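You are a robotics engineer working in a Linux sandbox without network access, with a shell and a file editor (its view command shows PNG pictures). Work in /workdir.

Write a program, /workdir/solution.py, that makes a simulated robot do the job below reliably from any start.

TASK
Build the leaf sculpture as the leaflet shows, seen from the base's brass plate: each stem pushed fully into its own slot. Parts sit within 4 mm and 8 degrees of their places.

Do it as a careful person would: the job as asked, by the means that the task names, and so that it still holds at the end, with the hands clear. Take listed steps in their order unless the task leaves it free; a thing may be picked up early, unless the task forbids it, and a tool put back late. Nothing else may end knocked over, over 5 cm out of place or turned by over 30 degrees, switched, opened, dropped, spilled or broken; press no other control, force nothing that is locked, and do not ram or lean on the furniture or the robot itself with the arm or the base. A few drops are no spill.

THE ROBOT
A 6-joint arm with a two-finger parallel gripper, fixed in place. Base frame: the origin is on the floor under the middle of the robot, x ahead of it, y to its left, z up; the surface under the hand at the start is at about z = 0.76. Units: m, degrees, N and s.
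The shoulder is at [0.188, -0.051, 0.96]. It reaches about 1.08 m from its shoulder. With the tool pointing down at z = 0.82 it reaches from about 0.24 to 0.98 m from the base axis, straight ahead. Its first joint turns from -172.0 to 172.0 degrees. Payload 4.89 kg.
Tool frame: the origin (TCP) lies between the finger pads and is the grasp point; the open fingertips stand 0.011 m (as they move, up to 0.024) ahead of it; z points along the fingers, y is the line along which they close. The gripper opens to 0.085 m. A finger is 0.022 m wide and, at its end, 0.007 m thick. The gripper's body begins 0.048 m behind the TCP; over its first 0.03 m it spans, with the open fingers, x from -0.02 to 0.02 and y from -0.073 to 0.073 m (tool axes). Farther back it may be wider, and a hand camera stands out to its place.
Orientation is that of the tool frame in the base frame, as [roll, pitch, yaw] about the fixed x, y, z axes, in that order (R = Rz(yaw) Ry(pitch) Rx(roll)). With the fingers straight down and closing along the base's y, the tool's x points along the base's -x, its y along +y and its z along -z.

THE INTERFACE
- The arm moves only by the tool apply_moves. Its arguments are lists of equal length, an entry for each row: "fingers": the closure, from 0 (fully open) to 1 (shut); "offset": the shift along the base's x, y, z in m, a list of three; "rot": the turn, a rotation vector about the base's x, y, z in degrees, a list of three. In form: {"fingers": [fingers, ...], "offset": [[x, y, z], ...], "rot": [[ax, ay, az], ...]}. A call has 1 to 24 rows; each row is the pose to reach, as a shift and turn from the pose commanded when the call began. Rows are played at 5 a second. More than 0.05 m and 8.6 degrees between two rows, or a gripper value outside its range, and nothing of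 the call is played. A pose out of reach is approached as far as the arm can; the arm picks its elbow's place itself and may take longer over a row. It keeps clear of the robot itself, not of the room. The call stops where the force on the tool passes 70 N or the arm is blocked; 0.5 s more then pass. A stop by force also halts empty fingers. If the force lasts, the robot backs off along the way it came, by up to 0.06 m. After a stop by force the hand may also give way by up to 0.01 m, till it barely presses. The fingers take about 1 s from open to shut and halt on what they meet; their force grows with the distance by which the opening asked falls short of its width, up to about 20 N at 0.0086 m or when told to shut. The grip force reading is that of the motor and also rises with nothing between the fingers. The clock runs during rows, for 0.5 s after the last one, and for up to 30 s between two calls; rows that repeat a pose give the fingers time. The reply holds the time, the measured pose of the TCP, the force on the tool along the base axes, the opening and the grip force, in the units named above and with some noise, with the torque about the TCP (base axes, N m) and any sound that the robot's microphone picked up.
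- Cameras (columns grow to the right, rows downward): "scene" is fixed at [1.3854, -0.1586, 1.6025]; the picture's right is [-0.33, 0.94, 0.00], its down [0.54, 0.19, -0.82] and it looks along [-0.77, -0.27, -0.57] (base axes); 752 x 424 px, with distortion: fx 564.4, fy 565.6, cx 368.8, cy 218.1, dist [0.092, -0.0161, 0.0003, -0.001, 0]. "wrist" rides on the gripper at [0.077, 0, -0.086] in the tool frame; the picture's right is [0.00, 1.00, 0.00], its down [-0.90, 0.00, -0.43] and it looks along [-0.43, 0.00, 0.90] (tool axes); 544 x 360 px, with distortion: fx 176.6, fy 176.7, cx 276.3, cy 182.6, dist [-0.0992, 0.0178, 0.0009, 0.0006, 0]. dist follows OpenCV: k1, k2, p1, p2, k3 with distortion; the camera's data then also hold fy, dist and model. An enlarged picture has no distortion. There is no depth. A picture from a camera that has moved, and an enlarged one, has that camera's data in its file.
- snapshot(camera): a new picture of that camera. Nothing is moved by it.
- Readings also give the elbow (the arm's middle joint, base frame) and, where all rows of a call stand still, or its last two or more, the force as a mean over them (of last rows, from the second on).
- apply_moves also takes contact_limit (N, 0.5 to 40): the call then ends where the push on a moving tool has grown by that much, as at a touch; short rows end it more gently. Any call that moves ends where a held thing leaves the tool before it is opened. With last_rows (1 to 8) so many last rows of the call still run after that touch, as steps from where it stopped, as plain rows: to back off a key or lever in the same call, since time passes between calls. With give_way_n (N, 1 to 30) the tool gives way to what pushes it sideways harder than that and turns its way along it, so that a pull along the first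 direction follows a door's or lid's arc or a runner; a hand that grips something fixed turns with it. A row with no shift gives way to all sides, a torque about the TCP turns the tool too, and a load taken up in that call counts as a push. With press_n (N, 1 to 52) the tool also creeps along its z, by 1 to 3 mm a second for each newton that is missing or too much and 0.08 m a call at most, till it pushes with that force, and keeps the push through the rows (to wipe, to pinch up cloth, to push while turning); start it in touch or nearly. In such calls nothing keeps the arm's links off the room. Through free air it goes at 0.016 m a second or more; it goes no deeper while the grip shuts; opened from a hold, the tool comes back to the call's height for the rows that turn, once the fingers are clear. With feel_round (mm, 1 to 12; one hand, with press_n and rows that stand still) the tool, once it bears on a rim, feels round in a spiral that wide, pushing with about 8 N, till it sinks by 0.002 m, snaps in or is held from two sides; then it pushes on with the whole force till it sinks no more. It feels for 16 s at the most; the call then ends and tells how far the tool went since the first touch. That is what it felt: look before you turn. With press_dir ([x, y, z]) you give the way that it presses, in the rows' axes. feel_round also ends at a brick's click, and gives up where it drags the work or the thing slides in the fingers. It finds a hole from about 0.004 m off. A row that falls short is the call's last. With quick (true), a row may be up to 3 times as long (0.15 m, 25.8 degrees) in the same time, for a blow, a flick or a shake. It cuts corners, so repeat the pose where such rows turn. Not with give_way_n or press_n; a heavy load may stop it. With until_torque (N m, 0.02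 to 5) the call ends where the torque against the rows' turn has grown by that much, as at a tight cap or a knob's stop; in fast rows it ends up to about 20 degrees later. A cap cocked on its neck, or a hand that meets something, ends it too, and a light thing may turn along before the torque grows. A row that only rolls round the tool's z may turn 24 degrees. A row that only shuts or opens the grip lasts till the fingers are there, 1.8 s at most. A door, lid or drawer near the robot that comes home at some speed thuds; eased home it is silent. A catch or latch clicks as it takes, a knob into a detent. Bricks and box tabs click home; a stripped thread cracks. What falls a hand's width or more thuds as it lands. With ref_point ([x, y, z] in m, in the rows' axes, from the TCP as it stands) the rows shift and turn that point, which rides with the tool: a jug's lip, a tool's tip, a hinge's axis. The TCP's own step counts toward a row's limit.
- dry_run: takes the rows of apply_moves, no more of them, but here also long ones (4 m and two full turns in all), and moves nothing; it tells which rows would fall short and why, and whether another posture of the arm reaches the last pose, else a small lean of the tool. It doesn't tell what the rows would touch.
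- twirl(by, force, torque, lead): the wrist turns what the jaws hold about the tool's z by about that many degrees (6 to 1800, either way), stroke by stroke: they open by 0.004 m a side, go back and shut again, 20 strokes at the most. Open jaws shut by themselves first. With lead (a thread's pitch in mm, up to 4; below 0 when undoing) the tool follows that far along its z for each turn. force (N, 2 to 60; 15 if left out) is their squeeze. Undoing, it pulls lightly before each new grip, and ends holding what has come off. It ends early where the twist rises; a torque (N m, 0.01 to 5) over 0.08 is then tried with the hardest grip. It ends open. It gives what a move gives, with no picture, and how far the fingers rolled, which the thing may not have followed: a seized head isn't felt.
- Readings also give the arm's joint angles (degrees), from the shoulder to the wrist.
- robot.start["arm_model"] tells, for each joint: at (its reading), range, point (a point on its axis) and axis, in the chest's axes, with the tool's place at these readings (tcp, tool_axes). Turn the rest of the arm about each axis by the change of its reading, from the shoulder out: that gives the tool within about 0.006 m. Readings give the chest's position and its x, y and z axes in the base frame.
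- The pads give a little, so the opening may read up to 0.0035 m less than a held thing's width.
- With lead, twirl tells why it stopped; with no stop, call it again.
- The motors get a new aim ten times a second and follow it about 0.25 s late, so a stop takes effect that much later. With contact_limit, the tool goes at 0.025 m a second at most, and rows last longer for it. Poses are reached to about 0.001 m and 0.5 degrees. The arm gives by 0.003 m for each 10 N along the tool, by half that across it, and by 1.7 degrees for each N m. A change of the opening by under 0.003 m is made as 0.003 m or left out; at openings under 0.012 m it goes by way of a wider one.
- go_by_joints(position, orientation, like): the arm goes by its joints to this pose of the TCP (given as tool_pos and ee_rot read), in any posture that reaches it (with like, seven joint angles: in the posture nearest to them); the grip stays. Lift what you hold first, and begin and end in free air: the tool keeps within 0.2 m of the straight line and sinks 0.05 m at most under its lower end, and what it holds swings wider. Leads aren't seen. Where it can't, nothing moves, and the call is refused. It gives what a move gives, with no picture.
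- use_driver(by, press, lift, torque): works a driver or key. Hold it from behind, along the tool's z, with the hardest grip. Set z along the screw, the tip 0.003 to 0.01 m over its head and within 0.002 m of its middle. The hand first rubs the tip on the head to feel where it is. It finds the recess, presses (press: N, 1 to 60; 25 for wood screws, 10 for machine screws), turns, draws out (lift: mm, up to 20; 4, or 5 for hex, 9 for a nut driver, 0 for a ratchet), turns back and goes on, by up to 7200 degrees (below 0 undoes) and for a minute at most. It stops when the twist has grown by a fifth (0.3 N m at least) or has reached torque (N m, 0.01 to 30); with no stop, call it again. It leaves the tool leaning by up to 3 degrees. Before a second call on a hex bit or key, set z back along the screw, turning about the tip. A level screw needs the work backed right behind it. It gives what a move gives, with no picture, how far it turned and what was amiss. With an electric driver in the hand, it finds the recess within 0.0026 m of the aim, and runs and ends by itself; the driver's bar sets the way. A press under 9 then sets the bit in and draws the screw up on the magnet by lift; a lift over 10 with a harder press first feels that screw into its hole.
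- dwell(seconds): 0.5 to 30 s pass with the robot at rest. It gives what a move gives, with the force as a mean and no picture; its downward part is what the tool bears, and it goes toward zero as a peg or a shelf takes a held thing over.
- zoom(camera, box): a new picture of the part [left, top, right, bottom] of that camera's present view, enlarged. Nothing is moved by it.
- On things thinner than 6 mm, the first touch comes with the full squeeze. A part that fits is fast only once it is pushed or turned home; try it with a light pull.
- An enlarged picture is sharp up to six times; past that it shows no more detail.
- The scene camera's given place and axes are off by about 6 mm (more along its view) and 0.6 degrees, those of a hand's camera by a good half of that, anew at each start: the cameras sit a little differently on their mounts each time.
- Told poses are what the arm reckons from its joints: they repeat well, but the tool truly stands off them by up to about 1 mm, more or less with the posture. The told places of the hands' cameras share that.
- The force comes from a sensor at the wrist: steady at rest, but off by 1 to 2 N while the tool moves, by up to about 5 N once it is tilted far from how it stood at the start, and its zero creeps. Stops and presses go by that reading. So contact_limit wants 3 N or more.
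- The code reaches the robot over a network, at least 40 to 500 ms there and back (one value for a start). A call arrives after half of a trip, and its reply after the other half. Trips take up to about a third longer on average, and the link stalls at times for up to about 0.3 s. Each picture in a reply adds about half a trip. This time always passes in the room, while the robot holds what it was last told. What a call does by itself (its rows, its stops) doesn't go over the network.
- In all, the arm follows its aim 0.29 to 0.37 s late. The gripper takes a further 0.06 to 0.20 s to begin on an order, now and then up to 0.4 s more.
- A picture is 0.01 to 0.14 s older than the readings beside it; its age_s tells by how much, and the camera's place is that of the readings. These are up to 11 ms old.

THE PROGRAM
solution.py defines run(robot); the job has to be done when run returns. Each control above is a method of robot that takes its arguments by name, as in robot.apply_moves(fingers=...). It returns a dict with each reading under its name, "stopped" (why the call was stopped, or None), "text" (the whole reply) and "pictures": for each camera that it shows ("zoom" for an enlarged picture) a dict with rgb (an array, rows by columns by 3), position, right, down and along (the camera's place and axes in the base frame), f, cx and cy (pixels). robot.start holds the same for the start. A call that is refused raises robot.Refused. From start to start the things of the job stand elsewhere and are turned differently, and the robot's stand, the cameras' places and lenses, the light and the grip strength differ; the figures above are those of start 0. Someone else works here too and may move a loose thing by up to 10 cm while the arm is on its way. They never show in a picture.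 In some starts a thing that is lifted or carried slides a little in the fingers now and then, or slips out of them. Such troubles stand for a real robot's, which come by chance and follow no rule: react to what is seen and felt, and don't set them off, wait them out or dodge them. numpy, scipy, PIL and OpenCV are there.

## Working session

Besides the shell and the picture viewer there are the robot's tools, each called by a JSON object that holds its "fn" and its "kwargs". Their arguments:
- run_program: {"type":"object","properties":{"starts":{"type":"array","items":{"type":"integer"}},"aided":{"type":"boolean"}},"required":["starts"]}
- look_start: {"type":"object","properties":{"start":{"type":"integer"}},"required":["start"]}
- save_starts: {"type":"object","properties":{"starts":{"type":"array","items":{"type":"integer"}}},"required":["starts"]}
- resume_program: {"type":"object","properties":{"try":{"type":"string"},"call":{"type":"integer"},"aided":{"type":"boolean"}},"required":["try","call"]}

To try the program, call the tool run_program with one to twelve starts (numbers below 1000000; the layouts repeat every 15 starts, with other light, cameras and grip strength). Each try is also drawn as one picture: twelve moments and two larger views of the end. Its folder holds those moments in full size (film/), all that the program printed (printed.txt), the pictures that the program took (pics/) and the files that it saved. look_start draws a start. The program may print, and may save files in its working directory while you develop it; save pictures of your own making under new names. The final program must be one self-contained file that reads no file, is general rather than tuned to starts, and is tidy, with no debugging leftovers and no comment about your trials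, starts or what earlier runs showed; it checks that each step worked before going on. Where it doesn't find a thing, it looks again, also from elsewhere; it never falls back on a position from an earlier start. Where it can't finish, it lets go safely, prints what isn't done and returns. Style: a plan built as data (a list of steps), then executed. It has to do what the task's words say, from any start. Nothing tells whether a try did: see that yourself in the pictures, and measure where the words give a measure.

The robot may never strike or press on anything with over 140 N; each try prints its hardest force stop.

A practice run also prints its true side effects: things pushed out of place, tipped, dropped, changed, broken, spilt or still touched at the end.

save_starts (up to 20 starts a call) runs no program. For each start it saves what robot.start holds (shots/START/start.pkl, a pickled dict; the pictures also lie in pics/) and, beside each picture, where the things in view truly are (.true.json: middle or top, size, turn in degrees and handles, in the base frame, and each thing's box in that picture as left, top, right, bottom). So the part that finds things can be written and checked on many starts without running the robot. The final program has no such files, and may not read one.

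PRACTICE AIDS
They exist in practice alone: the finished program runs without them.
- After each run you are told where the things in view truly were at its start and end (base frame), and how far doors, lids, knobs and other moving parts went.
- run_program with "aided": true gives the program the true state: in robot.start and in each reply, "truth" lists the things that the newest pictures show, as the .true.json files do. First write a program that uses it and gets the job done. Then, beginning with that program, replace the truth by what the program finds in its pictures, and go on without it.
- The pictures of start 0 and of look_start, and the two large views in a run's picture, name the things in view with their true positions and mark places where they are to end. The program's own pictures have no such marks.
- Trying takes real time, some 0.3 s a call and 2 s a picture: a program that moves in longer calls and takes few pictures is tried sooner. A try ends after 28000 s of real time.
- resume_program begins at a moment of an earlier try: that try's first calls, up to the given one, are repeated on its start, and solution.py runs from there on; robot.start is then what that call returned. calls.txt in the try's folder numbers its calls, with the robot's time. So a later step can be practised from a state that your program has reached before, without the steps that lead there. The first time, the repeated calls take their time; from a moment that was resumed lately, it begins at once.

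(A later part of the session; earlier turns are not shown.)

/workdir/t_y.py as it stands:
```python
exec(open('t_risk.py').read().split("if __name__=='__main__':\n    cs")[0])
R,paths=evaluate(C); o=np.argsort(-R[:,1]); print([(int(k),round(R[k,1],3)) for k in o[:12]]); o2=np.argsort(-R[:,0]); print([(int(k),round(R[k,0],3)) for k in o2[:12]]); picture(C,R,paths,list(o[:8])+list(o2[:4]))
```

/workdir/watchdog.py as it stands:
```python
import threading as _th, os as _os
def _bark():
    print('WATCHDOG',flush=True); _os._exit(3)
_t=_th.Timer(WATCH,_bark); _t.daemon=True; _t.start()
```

View /workdir/v/a.png

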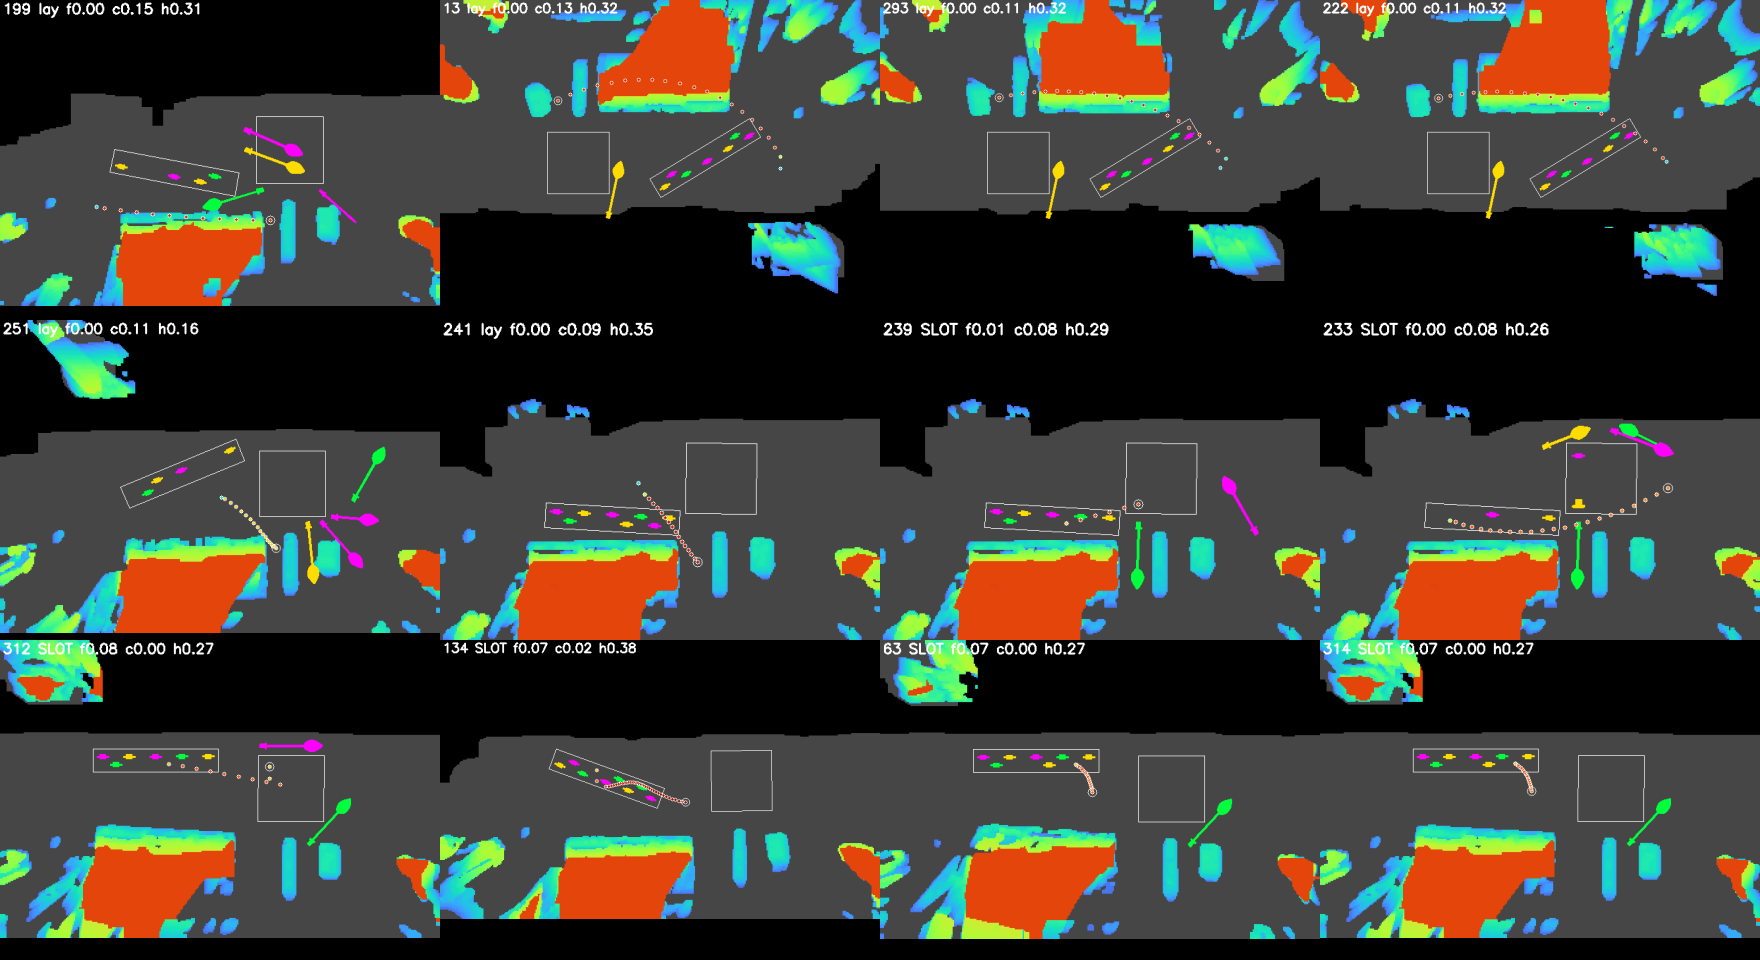

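```bash
cd /workdir; cat /tmp/bash_jobs.1000/644c90a4a285/stdout | tail -40; cat /tmp/bash_jobs.1000/644c90a4a285/stderr | tail; cut -c1-17 v/c0.txt v/c1.txt | tr '\n' ';'; grep -hE "STUCK|TRIM|Error" v/c?.txt | cut -c1-200
```

```text
n 317 none 0 floor 0.0087 cramped 0.0111 maxh 0.187 rows 29.9 | sums 0.275 0.409 high>.27: 0.13 0.41s
026_start78/s 19 ;026_start82/s 15 ;027_start79/s 19 ;027_start83/s 19 ;028_start83/s 19 ;028_start87/s 18 ;029_start90/s 19 ;029_start97/s 14 ;030_start112/ 14 ;030_start94/s 19 ;026_start80/s 15 ;026_start85/s 17 ;027_start81/s 17 ;027_start93/s 18 ;028_start86/s 16 ;028_start89/s 18 ;029_start92/s 19 ;030_start108/ 19 ;030_start113/ 21 ;027_start79/s 19 sbl:lay:co0 sbl:SLOT:sh55 sgr:lay:co0 sgr:SLOT:sh45 sgo:lay:fl0 sgo:SLOT:sh45 mgo:SLOT:sh45 mgr:lay:sh-20 mgr:SLOT:sh45 TRIM mbl:lay:fl0 mbl:hole:sh35 mbl:SLOT:le70 tgo:lay:sh25 tgo:SLOT:sh55 tgr:hole:sh35 tgr:SLOT:le90 tbl:lay:sh0 tbl:SLOT:sh45 65s
026_start85/s 17 sbl:lay:sh-35 sbl:SLOT:sh45 mbl:lay:fl0 sgo:lay:pr0 sgo:lay:fl0 sgo:hole:sh45 sgo:SLOT:le70 tgr:lay:sh45 TRIM **STUCK ['short green']** mgo:SLOT:sh45 mgr:SLOT:sh65 mbl:SLOT:sh35 tgo:SLOT:sh45 tgr:SLOT:sh45 tbl:lay:sh0 tbl:SLOT:le45 65s
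Exception ignored on flushing sys.stdout:
BrokenPipeError: [Errno 32] Broken pipe
026_start78/s 19 ;026_start82/s 15 ;027_start79/s 19 ;027_start83/s 19 ;028_start83/s 19 ;028_start87/s 18 ;029_start90/s 19 ;029_start97/s 14 ;030_start112/ 14 ;030_start94/s 19 ;026_start80/s 15 ;026_start85/s 17 ;027_start81/s 17 ;027_start93/s 18 ;028_start86/s 16 ;028_start89/s 18 ;029_start92/s 19 ;030_start108/ 19 ;030_start113/ 21 ;027_start79/s 19 sbl:lay:co0 sbl:SLOT:sh55 sgr:lay:co0 sgr:SLOT:sh45 sgo:lay:fl0 sgo:SLOT:sh45 mgo:SLOT:sh45 mgr:lay:sh-20 mgr:SLOT:sh45 TRIM mbl:lay:fl0 mbl:hole:sh35 mbl:SLOT:le70 tgo:lay:sh25 tgo:S
026_start85/s 17 sbl:lay:sh-35 sbl:SLOT:sh45 mbl:lay:fl0 sgo:lay:pr0 sgo:lay:fl0 sgo:hole:sh45 sgo:SLOT:le70 tgr:lay:sh45 TRIM **STUCK ['short green']** mgo:SLOT:sh45 mgr:SLOT:sh65 mbl:SLOT:sh35 tgo:S
```

```bash
cd /workdir; wc -l src/*.py; cat mk.sh
```

```text
    79 src/a_basics.py
    66 src/b_hand.py
   149 src/b_view.py
   225 src/c_arm.py
    77 src/d_fit.py
   235 src/e_boards.py
   324 src/f_stems.py
   102 src/g_map.py
    42 src/h_eyes.py
   297 src/i_space.py
   210 src/j_plan.py
   249 src/k_table.py
   301 src/l_work.py
    29 src/m_run.py
  2385 total
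#!/bin/bash
cd /workdir
if [ "$1" = final ]; then cat src/[a-y]*.py > solution.py
else (echo "WATCH=${1:-3000}"; echo 'import os; os.environ.update(OMP_NUM_THREADS="1",OPENBLAS_NUM_THREADS="1")'; cat watchdog.py src/[a-y]*.py; echo 'cv2.setNumThreads(1)'; cat hooks.py $2) > solution.py; fi
python3 -m py_compile solution.py && python3 -m pyflakes solution.py 2>/dev/null | head
```

```bash
cd /workdir; export OMP_NUM_THREADS=1 OPENBLAS_NUM_THREADS=1; ls v/old; grep -h "026_start85" v/old/c?.txt | cut -c1-400; cut -c1-17 v/old/c?.txt | tr '\n' ';'; cat t_carry.py; python3 t_y.py
```

```text
c0.txt
c1.txt
carry0.pkl
carry1.pkl
026_start85/s 16 sbl:lay:sh-35 sbl:SLOT:sh45 mbl:lay:fl0 sgr:lay:fl0 sgr:SLOT:sh45 sgo:lay:pr0 sgo:lay:fl0 sgo:hole:sh45 sgo:SLOT:le70 mgo:SLOT:sh45 mgr:SLOT:sh65 mbl:SLOT:sh35 tgo:SLOT:sh45 tgr:SLOT:sh45 tbl:lay:sh0 tbl:SLOT:le45 40s
026_start78/s 18 ;026_start82/s 15 ;027_start79/s 16 ;027_start83/s 19 ;028_start83/s 19 ;028_start87/s 18 ;029_start90/s 19 ;029_start97/s 14 ;030_start112/ 14 ;030_start94/s 16 ;026_start80/s 15 ;026_start85/s 16 ;027_start81/s 17 ;027_start93/s 18 ;028_start86/s 16 ;028_start89/s 18 ;029_start92/s 19 ;030_start108/ 18 ;030_start113/ 19 ;exec(open('dev2.py').read())
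def fresh(f):
    t=state(f); t.arm.kinematics.barred=[]; return t
def plan(f):
    t=fresh(f); out=[]; txt=[]; t0=time.time()
    for _,names in PLAN[1:4]:
        w=[s for s in t.known() if s.name in names]
        for it in range(14):
            w=[s for s in w if not s.is_home()]
            if not w: break
            t.clutter.trim(0); mv=choose_move(t,w)
            if mv is None: t.clutter.trim(1); mv=choose_move(t,w); txt.append('TRIM')
            if mv is None:
                txt.append(f'**STUCK {[s.name for s in w]}**')
                for s in w: s.pose=seat(t.base,s.slot)
                break
            s=mv.stem; w.sort(key=lambda x:x is not s); g=mv.grasp.key
            kind='lay' if mv.place.board is None else 'SLOT' if mv.place.board is t.base else 'hole'
            txt.append(f"{s.size[0]}{s.colour[:2]}:{kind}:{g[0][:2]}{g[3]}")
            if g[0]!='press':
                out.append(dict(f=f,poses=[x.pose for x in t.stems],held=t.stems.index(s),kind=kind,a=s.pose@mv.grasp.tool,b=shifted(mv.place.pose@mv.grasp.tool,(.041 if mv.place.board else .028)*UP),o=mv.grasp.width,load=apply(inverse(mv.grasp.tool),stem_beads(s.length)[0])))
            s.pose=mv.place.pose; s.detours+=[mv.place.board]*(kind!='SLOT')
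    print(f[5:18],len(txt),' '.join(txt),'%.0fs'%(time.time()-t0),flush=True)
    return out
FILES=[sorted(glob.glob(d+'/s0*_survey.pkl'))[0] for d in sorted(glob.glob('runs/02[6-9]*')+glob.glob('runs/030*')) if glob.glob(d+'/s0*_survey.pkl')]
if __name__=='__main__':
    k=int(sys.argv[1]); pickle.dump(sum((plan(f) for f in FILES[k::2]),[]),open(f'v/carry{k}.pkl','wb'))
n 320 none 0 floor 0.0088 cramped 0.0116 maxh 0.189 rows 29.9 | sums 0.281 0.429 high>.27: 0.15 0.30s
[(41, np.float64(0.157)), (298, np.float64(0.151)), (202, np.float64(0.144)), (254, np.float64(0.107)), (227, np.float64(0.105)), (244, np.float64(0.091)), (242, np.float64(0.079)), (299, np.float64(0.078)), (236, np.float64(0.077)), (206, np.float64(0.077)), (69, np.float64(0.072)), (51, np.float64(0.069))]
[(65, np.float64(0.07)), (317, np.float64(0.07)), (83, np.float64(0.07)), (135, np.float64(0.067)), (146, np.float64(0.066)), (133, np.float64(0.065)), (315, np.float64(0.063)), (63, np.float64(0.063)), (81, np.float64(0.062)), (85, np.float64(0.057)), (319, np.float64(0.056)), (67, np.float64(0.056))]
```

```bash
cd /workdir; cat src/j_plan.py src/m_run.py
```

```text
# ---------------------------------------------------------------------------
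# Planning. A stem goes to its slot in one move if a grasp suits both places. Otherwise it is first
# laid down afresh or stood in a hole of the block, where it can be taken another way.
# ---------------------------------------------------------------------------

MARGINS = (0.004, 0.0022, 0.0008)
MOVE_COST, DRAW_COST = 2.0, 7.0
NOWHERE = np.zeros((0, 3))
ELBOW_ROOM = 0.14  # how near a standing stem may be in the hand's way


@dataclass
class Place:
    """A stem's pose on the table, or in a board's frame."""
    at: np.ndarray
    board: Board = None

    @property
    def pose(self):
        return self.board.pose @ self.at if self.board else self.at


@dataclass
class Move:
    stem: Stem
    grasp: Grasp
    place: Place
    margin: float


def hole_places(board, hole):
    return [Place(pose(board.holes[hole] - TENON * UP, turn(UP, half)), board) for half in (0, 180)]


def lying(stem, middle, towards, roll):
    """The pose of a stem at rest on the table, on a face (roll 0 or 180) or on an edge."""
    low, far, high = (0.0065, stem.length - 0.002, 0.002) if roll % 180 == 0 else (0.009, stem.length - 0.033, 0.018)
    z = unit(heading(towards) + UP * (high - low) / (far - 0.018))
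    collar = np.array([*middle[:2], TABLE + low]) - heading(towards) * (stem.length / 2 - 0.018)
    return pose(collar - 0.018 * z, axes(z, heading(towards + 90)) @ turn(UP, roll))


class Planner:
    """Finds the next move for one stem, among the other things as they are."""

    def __init__(self, space, stem, avoid=NOWHERE):
        """With points to avoid, the stem is only to be moved aside from them."""
        self.space, self.clutter, self.stem, self.avoid = space, space.clutter, stem, avoid
        self.base, self.block = space.boards
        self.slot = hole_places(self.base, stem.slot)

    @cached_property
    def distances(self):
        taken = self.space.all > 0
        taken[self.space.index(self.avoid)] = True
        outside, inside = (cv2.distanceTransform(mask.astype(np.uint8), cv2.DIST_L2, 3) for mask in (~taken, taken))
        return (outside - inside) * self.space.STEP

    def room(self, points):
        """How far these points lie from things, seen from above; below zero within them."""
        return self.distances[self.space.index(points)]

    def usable(self, grasps):
        """Those of these grasps for which there is room where the stem is now."""
        untried = (grasp for grasp in grasps if grasp.key[:3] not in self.stem.failed)
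        return list(filter(None, (self.space.fitted(self.stem.pose, grasp) for grasp in untried)))

    def puts(self, grasp, place):
        if place.board and (grasp.key[0] not in ("shank", "leaf") or grasp.manner in self.stem.unsuited):
            return False
        if grasp.key[0] == "press":
            path = np.linspace(self.stem.pose, place.pose, 8) @ grasp.tool
            return all(self.space.hand_clear(tool, 0.0) for tool in path) and self.space.workable(path[-1], grasp)
        return self.space.eased(place.pose, grasp, 0.0005 if place.board else 0.007) is not None

    def holes(self):
        """The free holes of the block, those nearer to the robot first."""
        places = [place for hole in range(len(self.block.holes)) for place in hole_places(self.block, hole)
                  if self.space.stem_clear(self.stem, place.pose)
                  and np.all(np.linalg.norm(self.avoid - place.pose[:3, 3], axis=1) > ELBOW_ROOM + 0.01)]
        return sorted(places, key=lambda place: np.linalg.norm(place.pose[:3, 3] - self.space.kinematics.origin))

    def spots(self, rolls):
        """Free places to lie on the table, the roomier and nearer first."""
        stem = self.stem
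        middles = self.clutter.chart.places(np.argwhere(self.clutter.table[::5, ::5])[:, ::-1] * 5)
        there, onwards = (np.linalg.norm(middles - at[:2, 3], axis=1) for at in (stem.pose, self.slot[0].pose))
        detour = 1.3 * there + 0.5 * onwards
        ranked = []
        for towards in range(0, 360, 30):
            points = middles[:, None] + np.linspace(-0.5, 0.5, 9)[:, None] * stem.length * heading(towards)[:2]
            free, inside = self.room(points).min(1), self.clutter.inland(points)
            cost = detour - 8 * np.minimum(free, 0.06) - 5 * np.minimum(inside.min(1), INLAND)
            cost[(free < 0.03) | (inside.min(1) < 0.045) | (inside[:, 4] < 0.07)] = np.inf
            for _ in range(5):
                k = cost.argmin()
                if np.isfinite(cost[k]):
                    ranked.append((cost[k], towards, middles[k]))
                cost[np.linalg.norm(middles - middles[k], axis=1) < 0.09] = np.inf
        return [Place(lying(stem, middle, towards, roll))
                for _, towards, middle in sorted(ranked, key=lambda spot: spot[0]) for roll in rolls]

    def onward(self, places, goals, most):
        """Those of these places from which one move leads to one of the goals, with that move's cost."""
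        def leads_on(grasp):
            return grasp and any(self.puts(grasp, goal) for goal in goals)

        suited = {}
        for place in places:
            side = is_upright(place.pose) or round(bearing(place.pose[2, :2]) / 90) % 4 + 2
            if side not in suited:
                suited[side] = list(itertools.islice(filter(leads_on, grasps_for(self.stem, place.pose)), most))
            grasp = next(filter(leads_on, (self.space.fitted(place.pose, g) for g in suited[side])), None)
            if grasp:
                yield place, grasp.cost

    def best(self, grasps, places):
        """The cheapest way into one of these places, which come with the cost of going on from them."""
        found = []
        for rank, (place, cost) in enumerate(places):
            grasp = next((g for g in grasps if self.puts(g, place)), None)
            if grasp:
                cost += grasp.cost + rank / 20 + MOVE_COST * self.stem.detours.count(place.board)
                found.append((cost, Move(self.stem, grasp, place, self.space.margin)))
            if len(found) == 6:
                break
        return min(found, key=lambda way: way[0], default=(np.inf, None))

    def next_move(self, grasps, may_seat):
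        """The best first move with one of these grasps, and the cost of the whole way."""
        may_seat = may_seat and self.space.stem_clear(self.stem, self.slot[0].pose)
        ways = [self.best(grasps, [(place, 0) for place in self.slot if may_seat])]
        if grasps and ways[0][0] > MOVE_COST + 1:
            level = abs(grasps[0].tool[0, 2]) < abs(grasps[0].tool[1, 2]) or is_upright(self.stem.pose)
            spots = self.spots((0, 180) if level else (0, 180, 90, 270))
            spots = [place for place in spots if any(self.puts(g, place) for g in grasps[:25])]
            holes = list(self.onward(self.holes(), self.slot, 12))
            ways.append(self.best(grasps, ((p, c + MOVE_COST) for p, c in self.onward(spots, self.slot, 12))))
            ways.append(self.best(grasps, [(p, c + MOVE_COST + 0.5) for p, c in holes]))
            if not any(move for _, move in ways):
                further = self.onward(spots, [place for place, _ in holes[:6]], 12)
                ways.append(self.best(grasps, ((p, c + 2 * MOVE_COST + 2) for p, c in further)))
                ways.append(self.best(grasps, [(p, 20) for p in spots if len(self.avoid)]))
        return min(ways, key=lambda way: way[0])

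    def draw_out(self):
        """The best way to draw the stem along the table to where it can be taken, and the cost of that."""
        stem, places = self.stem, []
        grasps, room = grasps_for(stem, stem.pose), np.minimum(self.room(stem.beads), 0.008)
        for far, towards in itertools.product((0.02, 0.035, 0.05, 0.08, 0.12), range(0, 360, 15)):
            path = stem.beads + np.linspace(0, far, 12)[:, None, None] * heading(towards)
            squeeze = (room - self.room(path)).max()
            if squeeze < 0.012 and self.clutter.inland(path[-1]).min() > 0.03:
                at = shifted(stem.pose, far * heading(towards))
                cost = next((grasp.cost for grasp in grasps if self.space.fitted(at, grasp)), np.inf)
                cost += 10 * far + 300 * squeeze + 60 * max(0.03 - self.room(path[-1]).min(), 0)
                places.append((Place(at), cost + DRAW_COST))
        places = sorted((entry for entry in places if np.isfinite(entry[1])), key=lambda entry: entry[1])
        return self.best(self.usable(presses_for(stem)), places)


def lies_on(upper, lower):
    """Whether lifting one stem would lift the other."""
    (a, ra, _), (b, rb, _) = stem_beads(upper.length), stem_beads(lower.length)
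    gaps = apply(upper.pose, a)[:, None] - apply(lower.pose, b)
    over = np.linalg.norm(gaps[..., :2], axis=2) < ra[:, None] + rb - 0.0005
    return over.any() and not is_upright(upper.pose) and np.median(gaps[..., 2][over]) > 0.002


def best_move(table, stem, held=None, may_seat=True, avoid=NOWHERE):
    """The cost and the next move for a stem, with the widest margin that is worth its while."""
    best, cramped = (np.inf, None), []
    for level, margin in enumerate(MARGINS):
        if best[0] > 1.5 * level + 0.5:
            planner = Planner(table.space(margin, stem), stem, avoid)
            grasps = [held] if held else planner.usable(grasps_for(stem, stem.pose))
            cost, move = planner.next_move(grasps, may_seat)
            best = min(best, (cost + 1.5 * level, move), key=lambda way: way[0])
            cramped += [] if grasps else [planner]
    if len(cramped) > 1 and not is_upright(stem.pose):
        best = next((way for way in map(Planner.draw_out, cramped) if way[1]), best)
    return best


def choose_move(table, wanted):
    """A move that brings one of the wanted stems nearer to its slot, if need be by clearing the way; or None."""
    loose = [stem for stem in table.known() if not stem.is_home()]
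    free = [stem for stem in loose if not any(lies_on(other, stem) for other in loose if other is not stem)]
    ways = [(np.inf, None)]
    for stem in (stem for stem in wanted if stem in free):
        ways.append(best_move(table, stem))
        if ways[-1][0] < 3 * MOVE_COST:
            break
    move = min(ways, key=lambda way: way[0])[1]
    if move:
        return move
    in_the_way = []
    for stem, other in itertools.product((stem for stem in wanted if stem in loose), free):
        avoid = np.vstack([stem.beads, seat(table.base, stem.slot)[:3, 3]])
        gap = cKDTree(avoid[:, :2]).query(other.beads[:, :2])[0].min()
        if other is not stem and gap < (ELBOW_ROOM if is_upright(other.pose) else 0.028):
            in_the_way.append((gap - lies_on(other, stem), other, avoid))
    for _, other, avoid in sorted(in_the_way, key=lambda entry: entry[0]):
        move = best_move(table, other, may_seat=False, avoid=avoid)[1]
        if move:
            return move
    covered = (stem for stem in wanted if stem in loose and stem not in free)
    return next(filter(None, (best_move(table, stem)[1] for stem in covered)), None)


# ---------------------------------------------------------------------------
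# The plan
# ---------------------------------------------------------------------------

# The leaflet's design, from left to right as seen from the brass plate
SLOTS = ["short gold", "tall black", "medium green", "tall gold", "short black",
         "tall green", "medium gold", "short green", "medium black"]

PLAN = [
    (Builder.survey,),
    (Builder.seat, ["short gold", "short black", "short green"]),
    (Builder.seat, ["medium green", "medium gold", "medium black"]),
    (Builder.seat, ["tall black", "tall gold", "tall green"]),
    (Builder.inspect,),
]


def run(robot):
    builder = Builder(robot)
    for slot, name in enumerate(SLOTS):
        builder.stems[name].slot = slot
    for steps in (PLAN, [(Builder.let_go_safely,)]):
        try:
            for step, *arguments in steps:
                step(builder, *arguments)
        except (Blocked, robot.Refused) as trouble:
            print(f"Stopped: {trouble}")
    undone = [name for name in SLOTS if not builder.stems[name].is_home()]
    print(f"Not in their slots: the {', '.join(undone)} stems." if undone else "The sculpture is built.")
```

```bash
cd /workdir; grep -n -B2 -A2 "detour =" src_bak_1330/j_plan.py; cat e2.py | head -30
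```

```text
89-        stem = self.stem
90-        middles = self.clutter.chart.places(np.argwhere(self.clutter.table[::5, ::5])[:, ::-1] * 5)
91:        detour = sum(np.linalg.norm(middles - at[:2, 3], axis=1) for at in (stem.pose, self.slot[0].pose))
92-        ranked = []
93-        for towards in range(0, 360, 30):
from ed import *
sub('j_plan','''        detour = sum(np.linalg.norm(middles - at[:2, 3], axis=1) for at in (stem.pose, self.slot[0].pose))
''','''        there, onwards = (np.linalg.norm(middles - at[:2, 3], axis=1) for at in (stem.pose, self.slot[0].pose))
        detour = 1.3 * there + 0.5 * onwards
''')
between('c_arm','''        for between in (self.rows_between''','''    def play(''','''        def within_reach(rows):
            return all(self.kinematics.joints(row) is not None for row in rows[1:-1])

        yield from filter(within_reach, [self.rows_between(a, b, 0.5)])
        arc = self.rows_by_joints(a, b, 0.5)
        places = np.array([row[:3, 3] for row in [a] + arc])
        walked = np.linalg.norm(np.diff(places, axis=0), axis=1).cumsum() + 1e-9
        inwards = places[0] + np.outer(walked / walked[-1], places[-1] - places[0]) - places[1:]
        yield from filter(within_reach, ([shifted(row, share * way) for row, way in zip(arc, inwards)]
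                                         for share in (0.75, 0.4, 0)))

''')
sub('c_arm','"""The ways from a to b that keep within reach, each as poses that lie half a row apart."""','"""The ways from a to b that keep within reach, the straighter first, each as poses half a row apart."""')
sub('dev2.py',"c.chart=Chart.__new__(Chart)","c.untrimmed=c.heights; c.chart=Chart.__new__(Chart)")
sub('t_carry.py',"            mv=choose_move(t,w)\n","            t.clutter.trim(0); mv=choose_move(t,w)\n            if mv is None: t.clutter.trim(1); mv=choose_move(t,w); txt.append('TRIM')\n")
```

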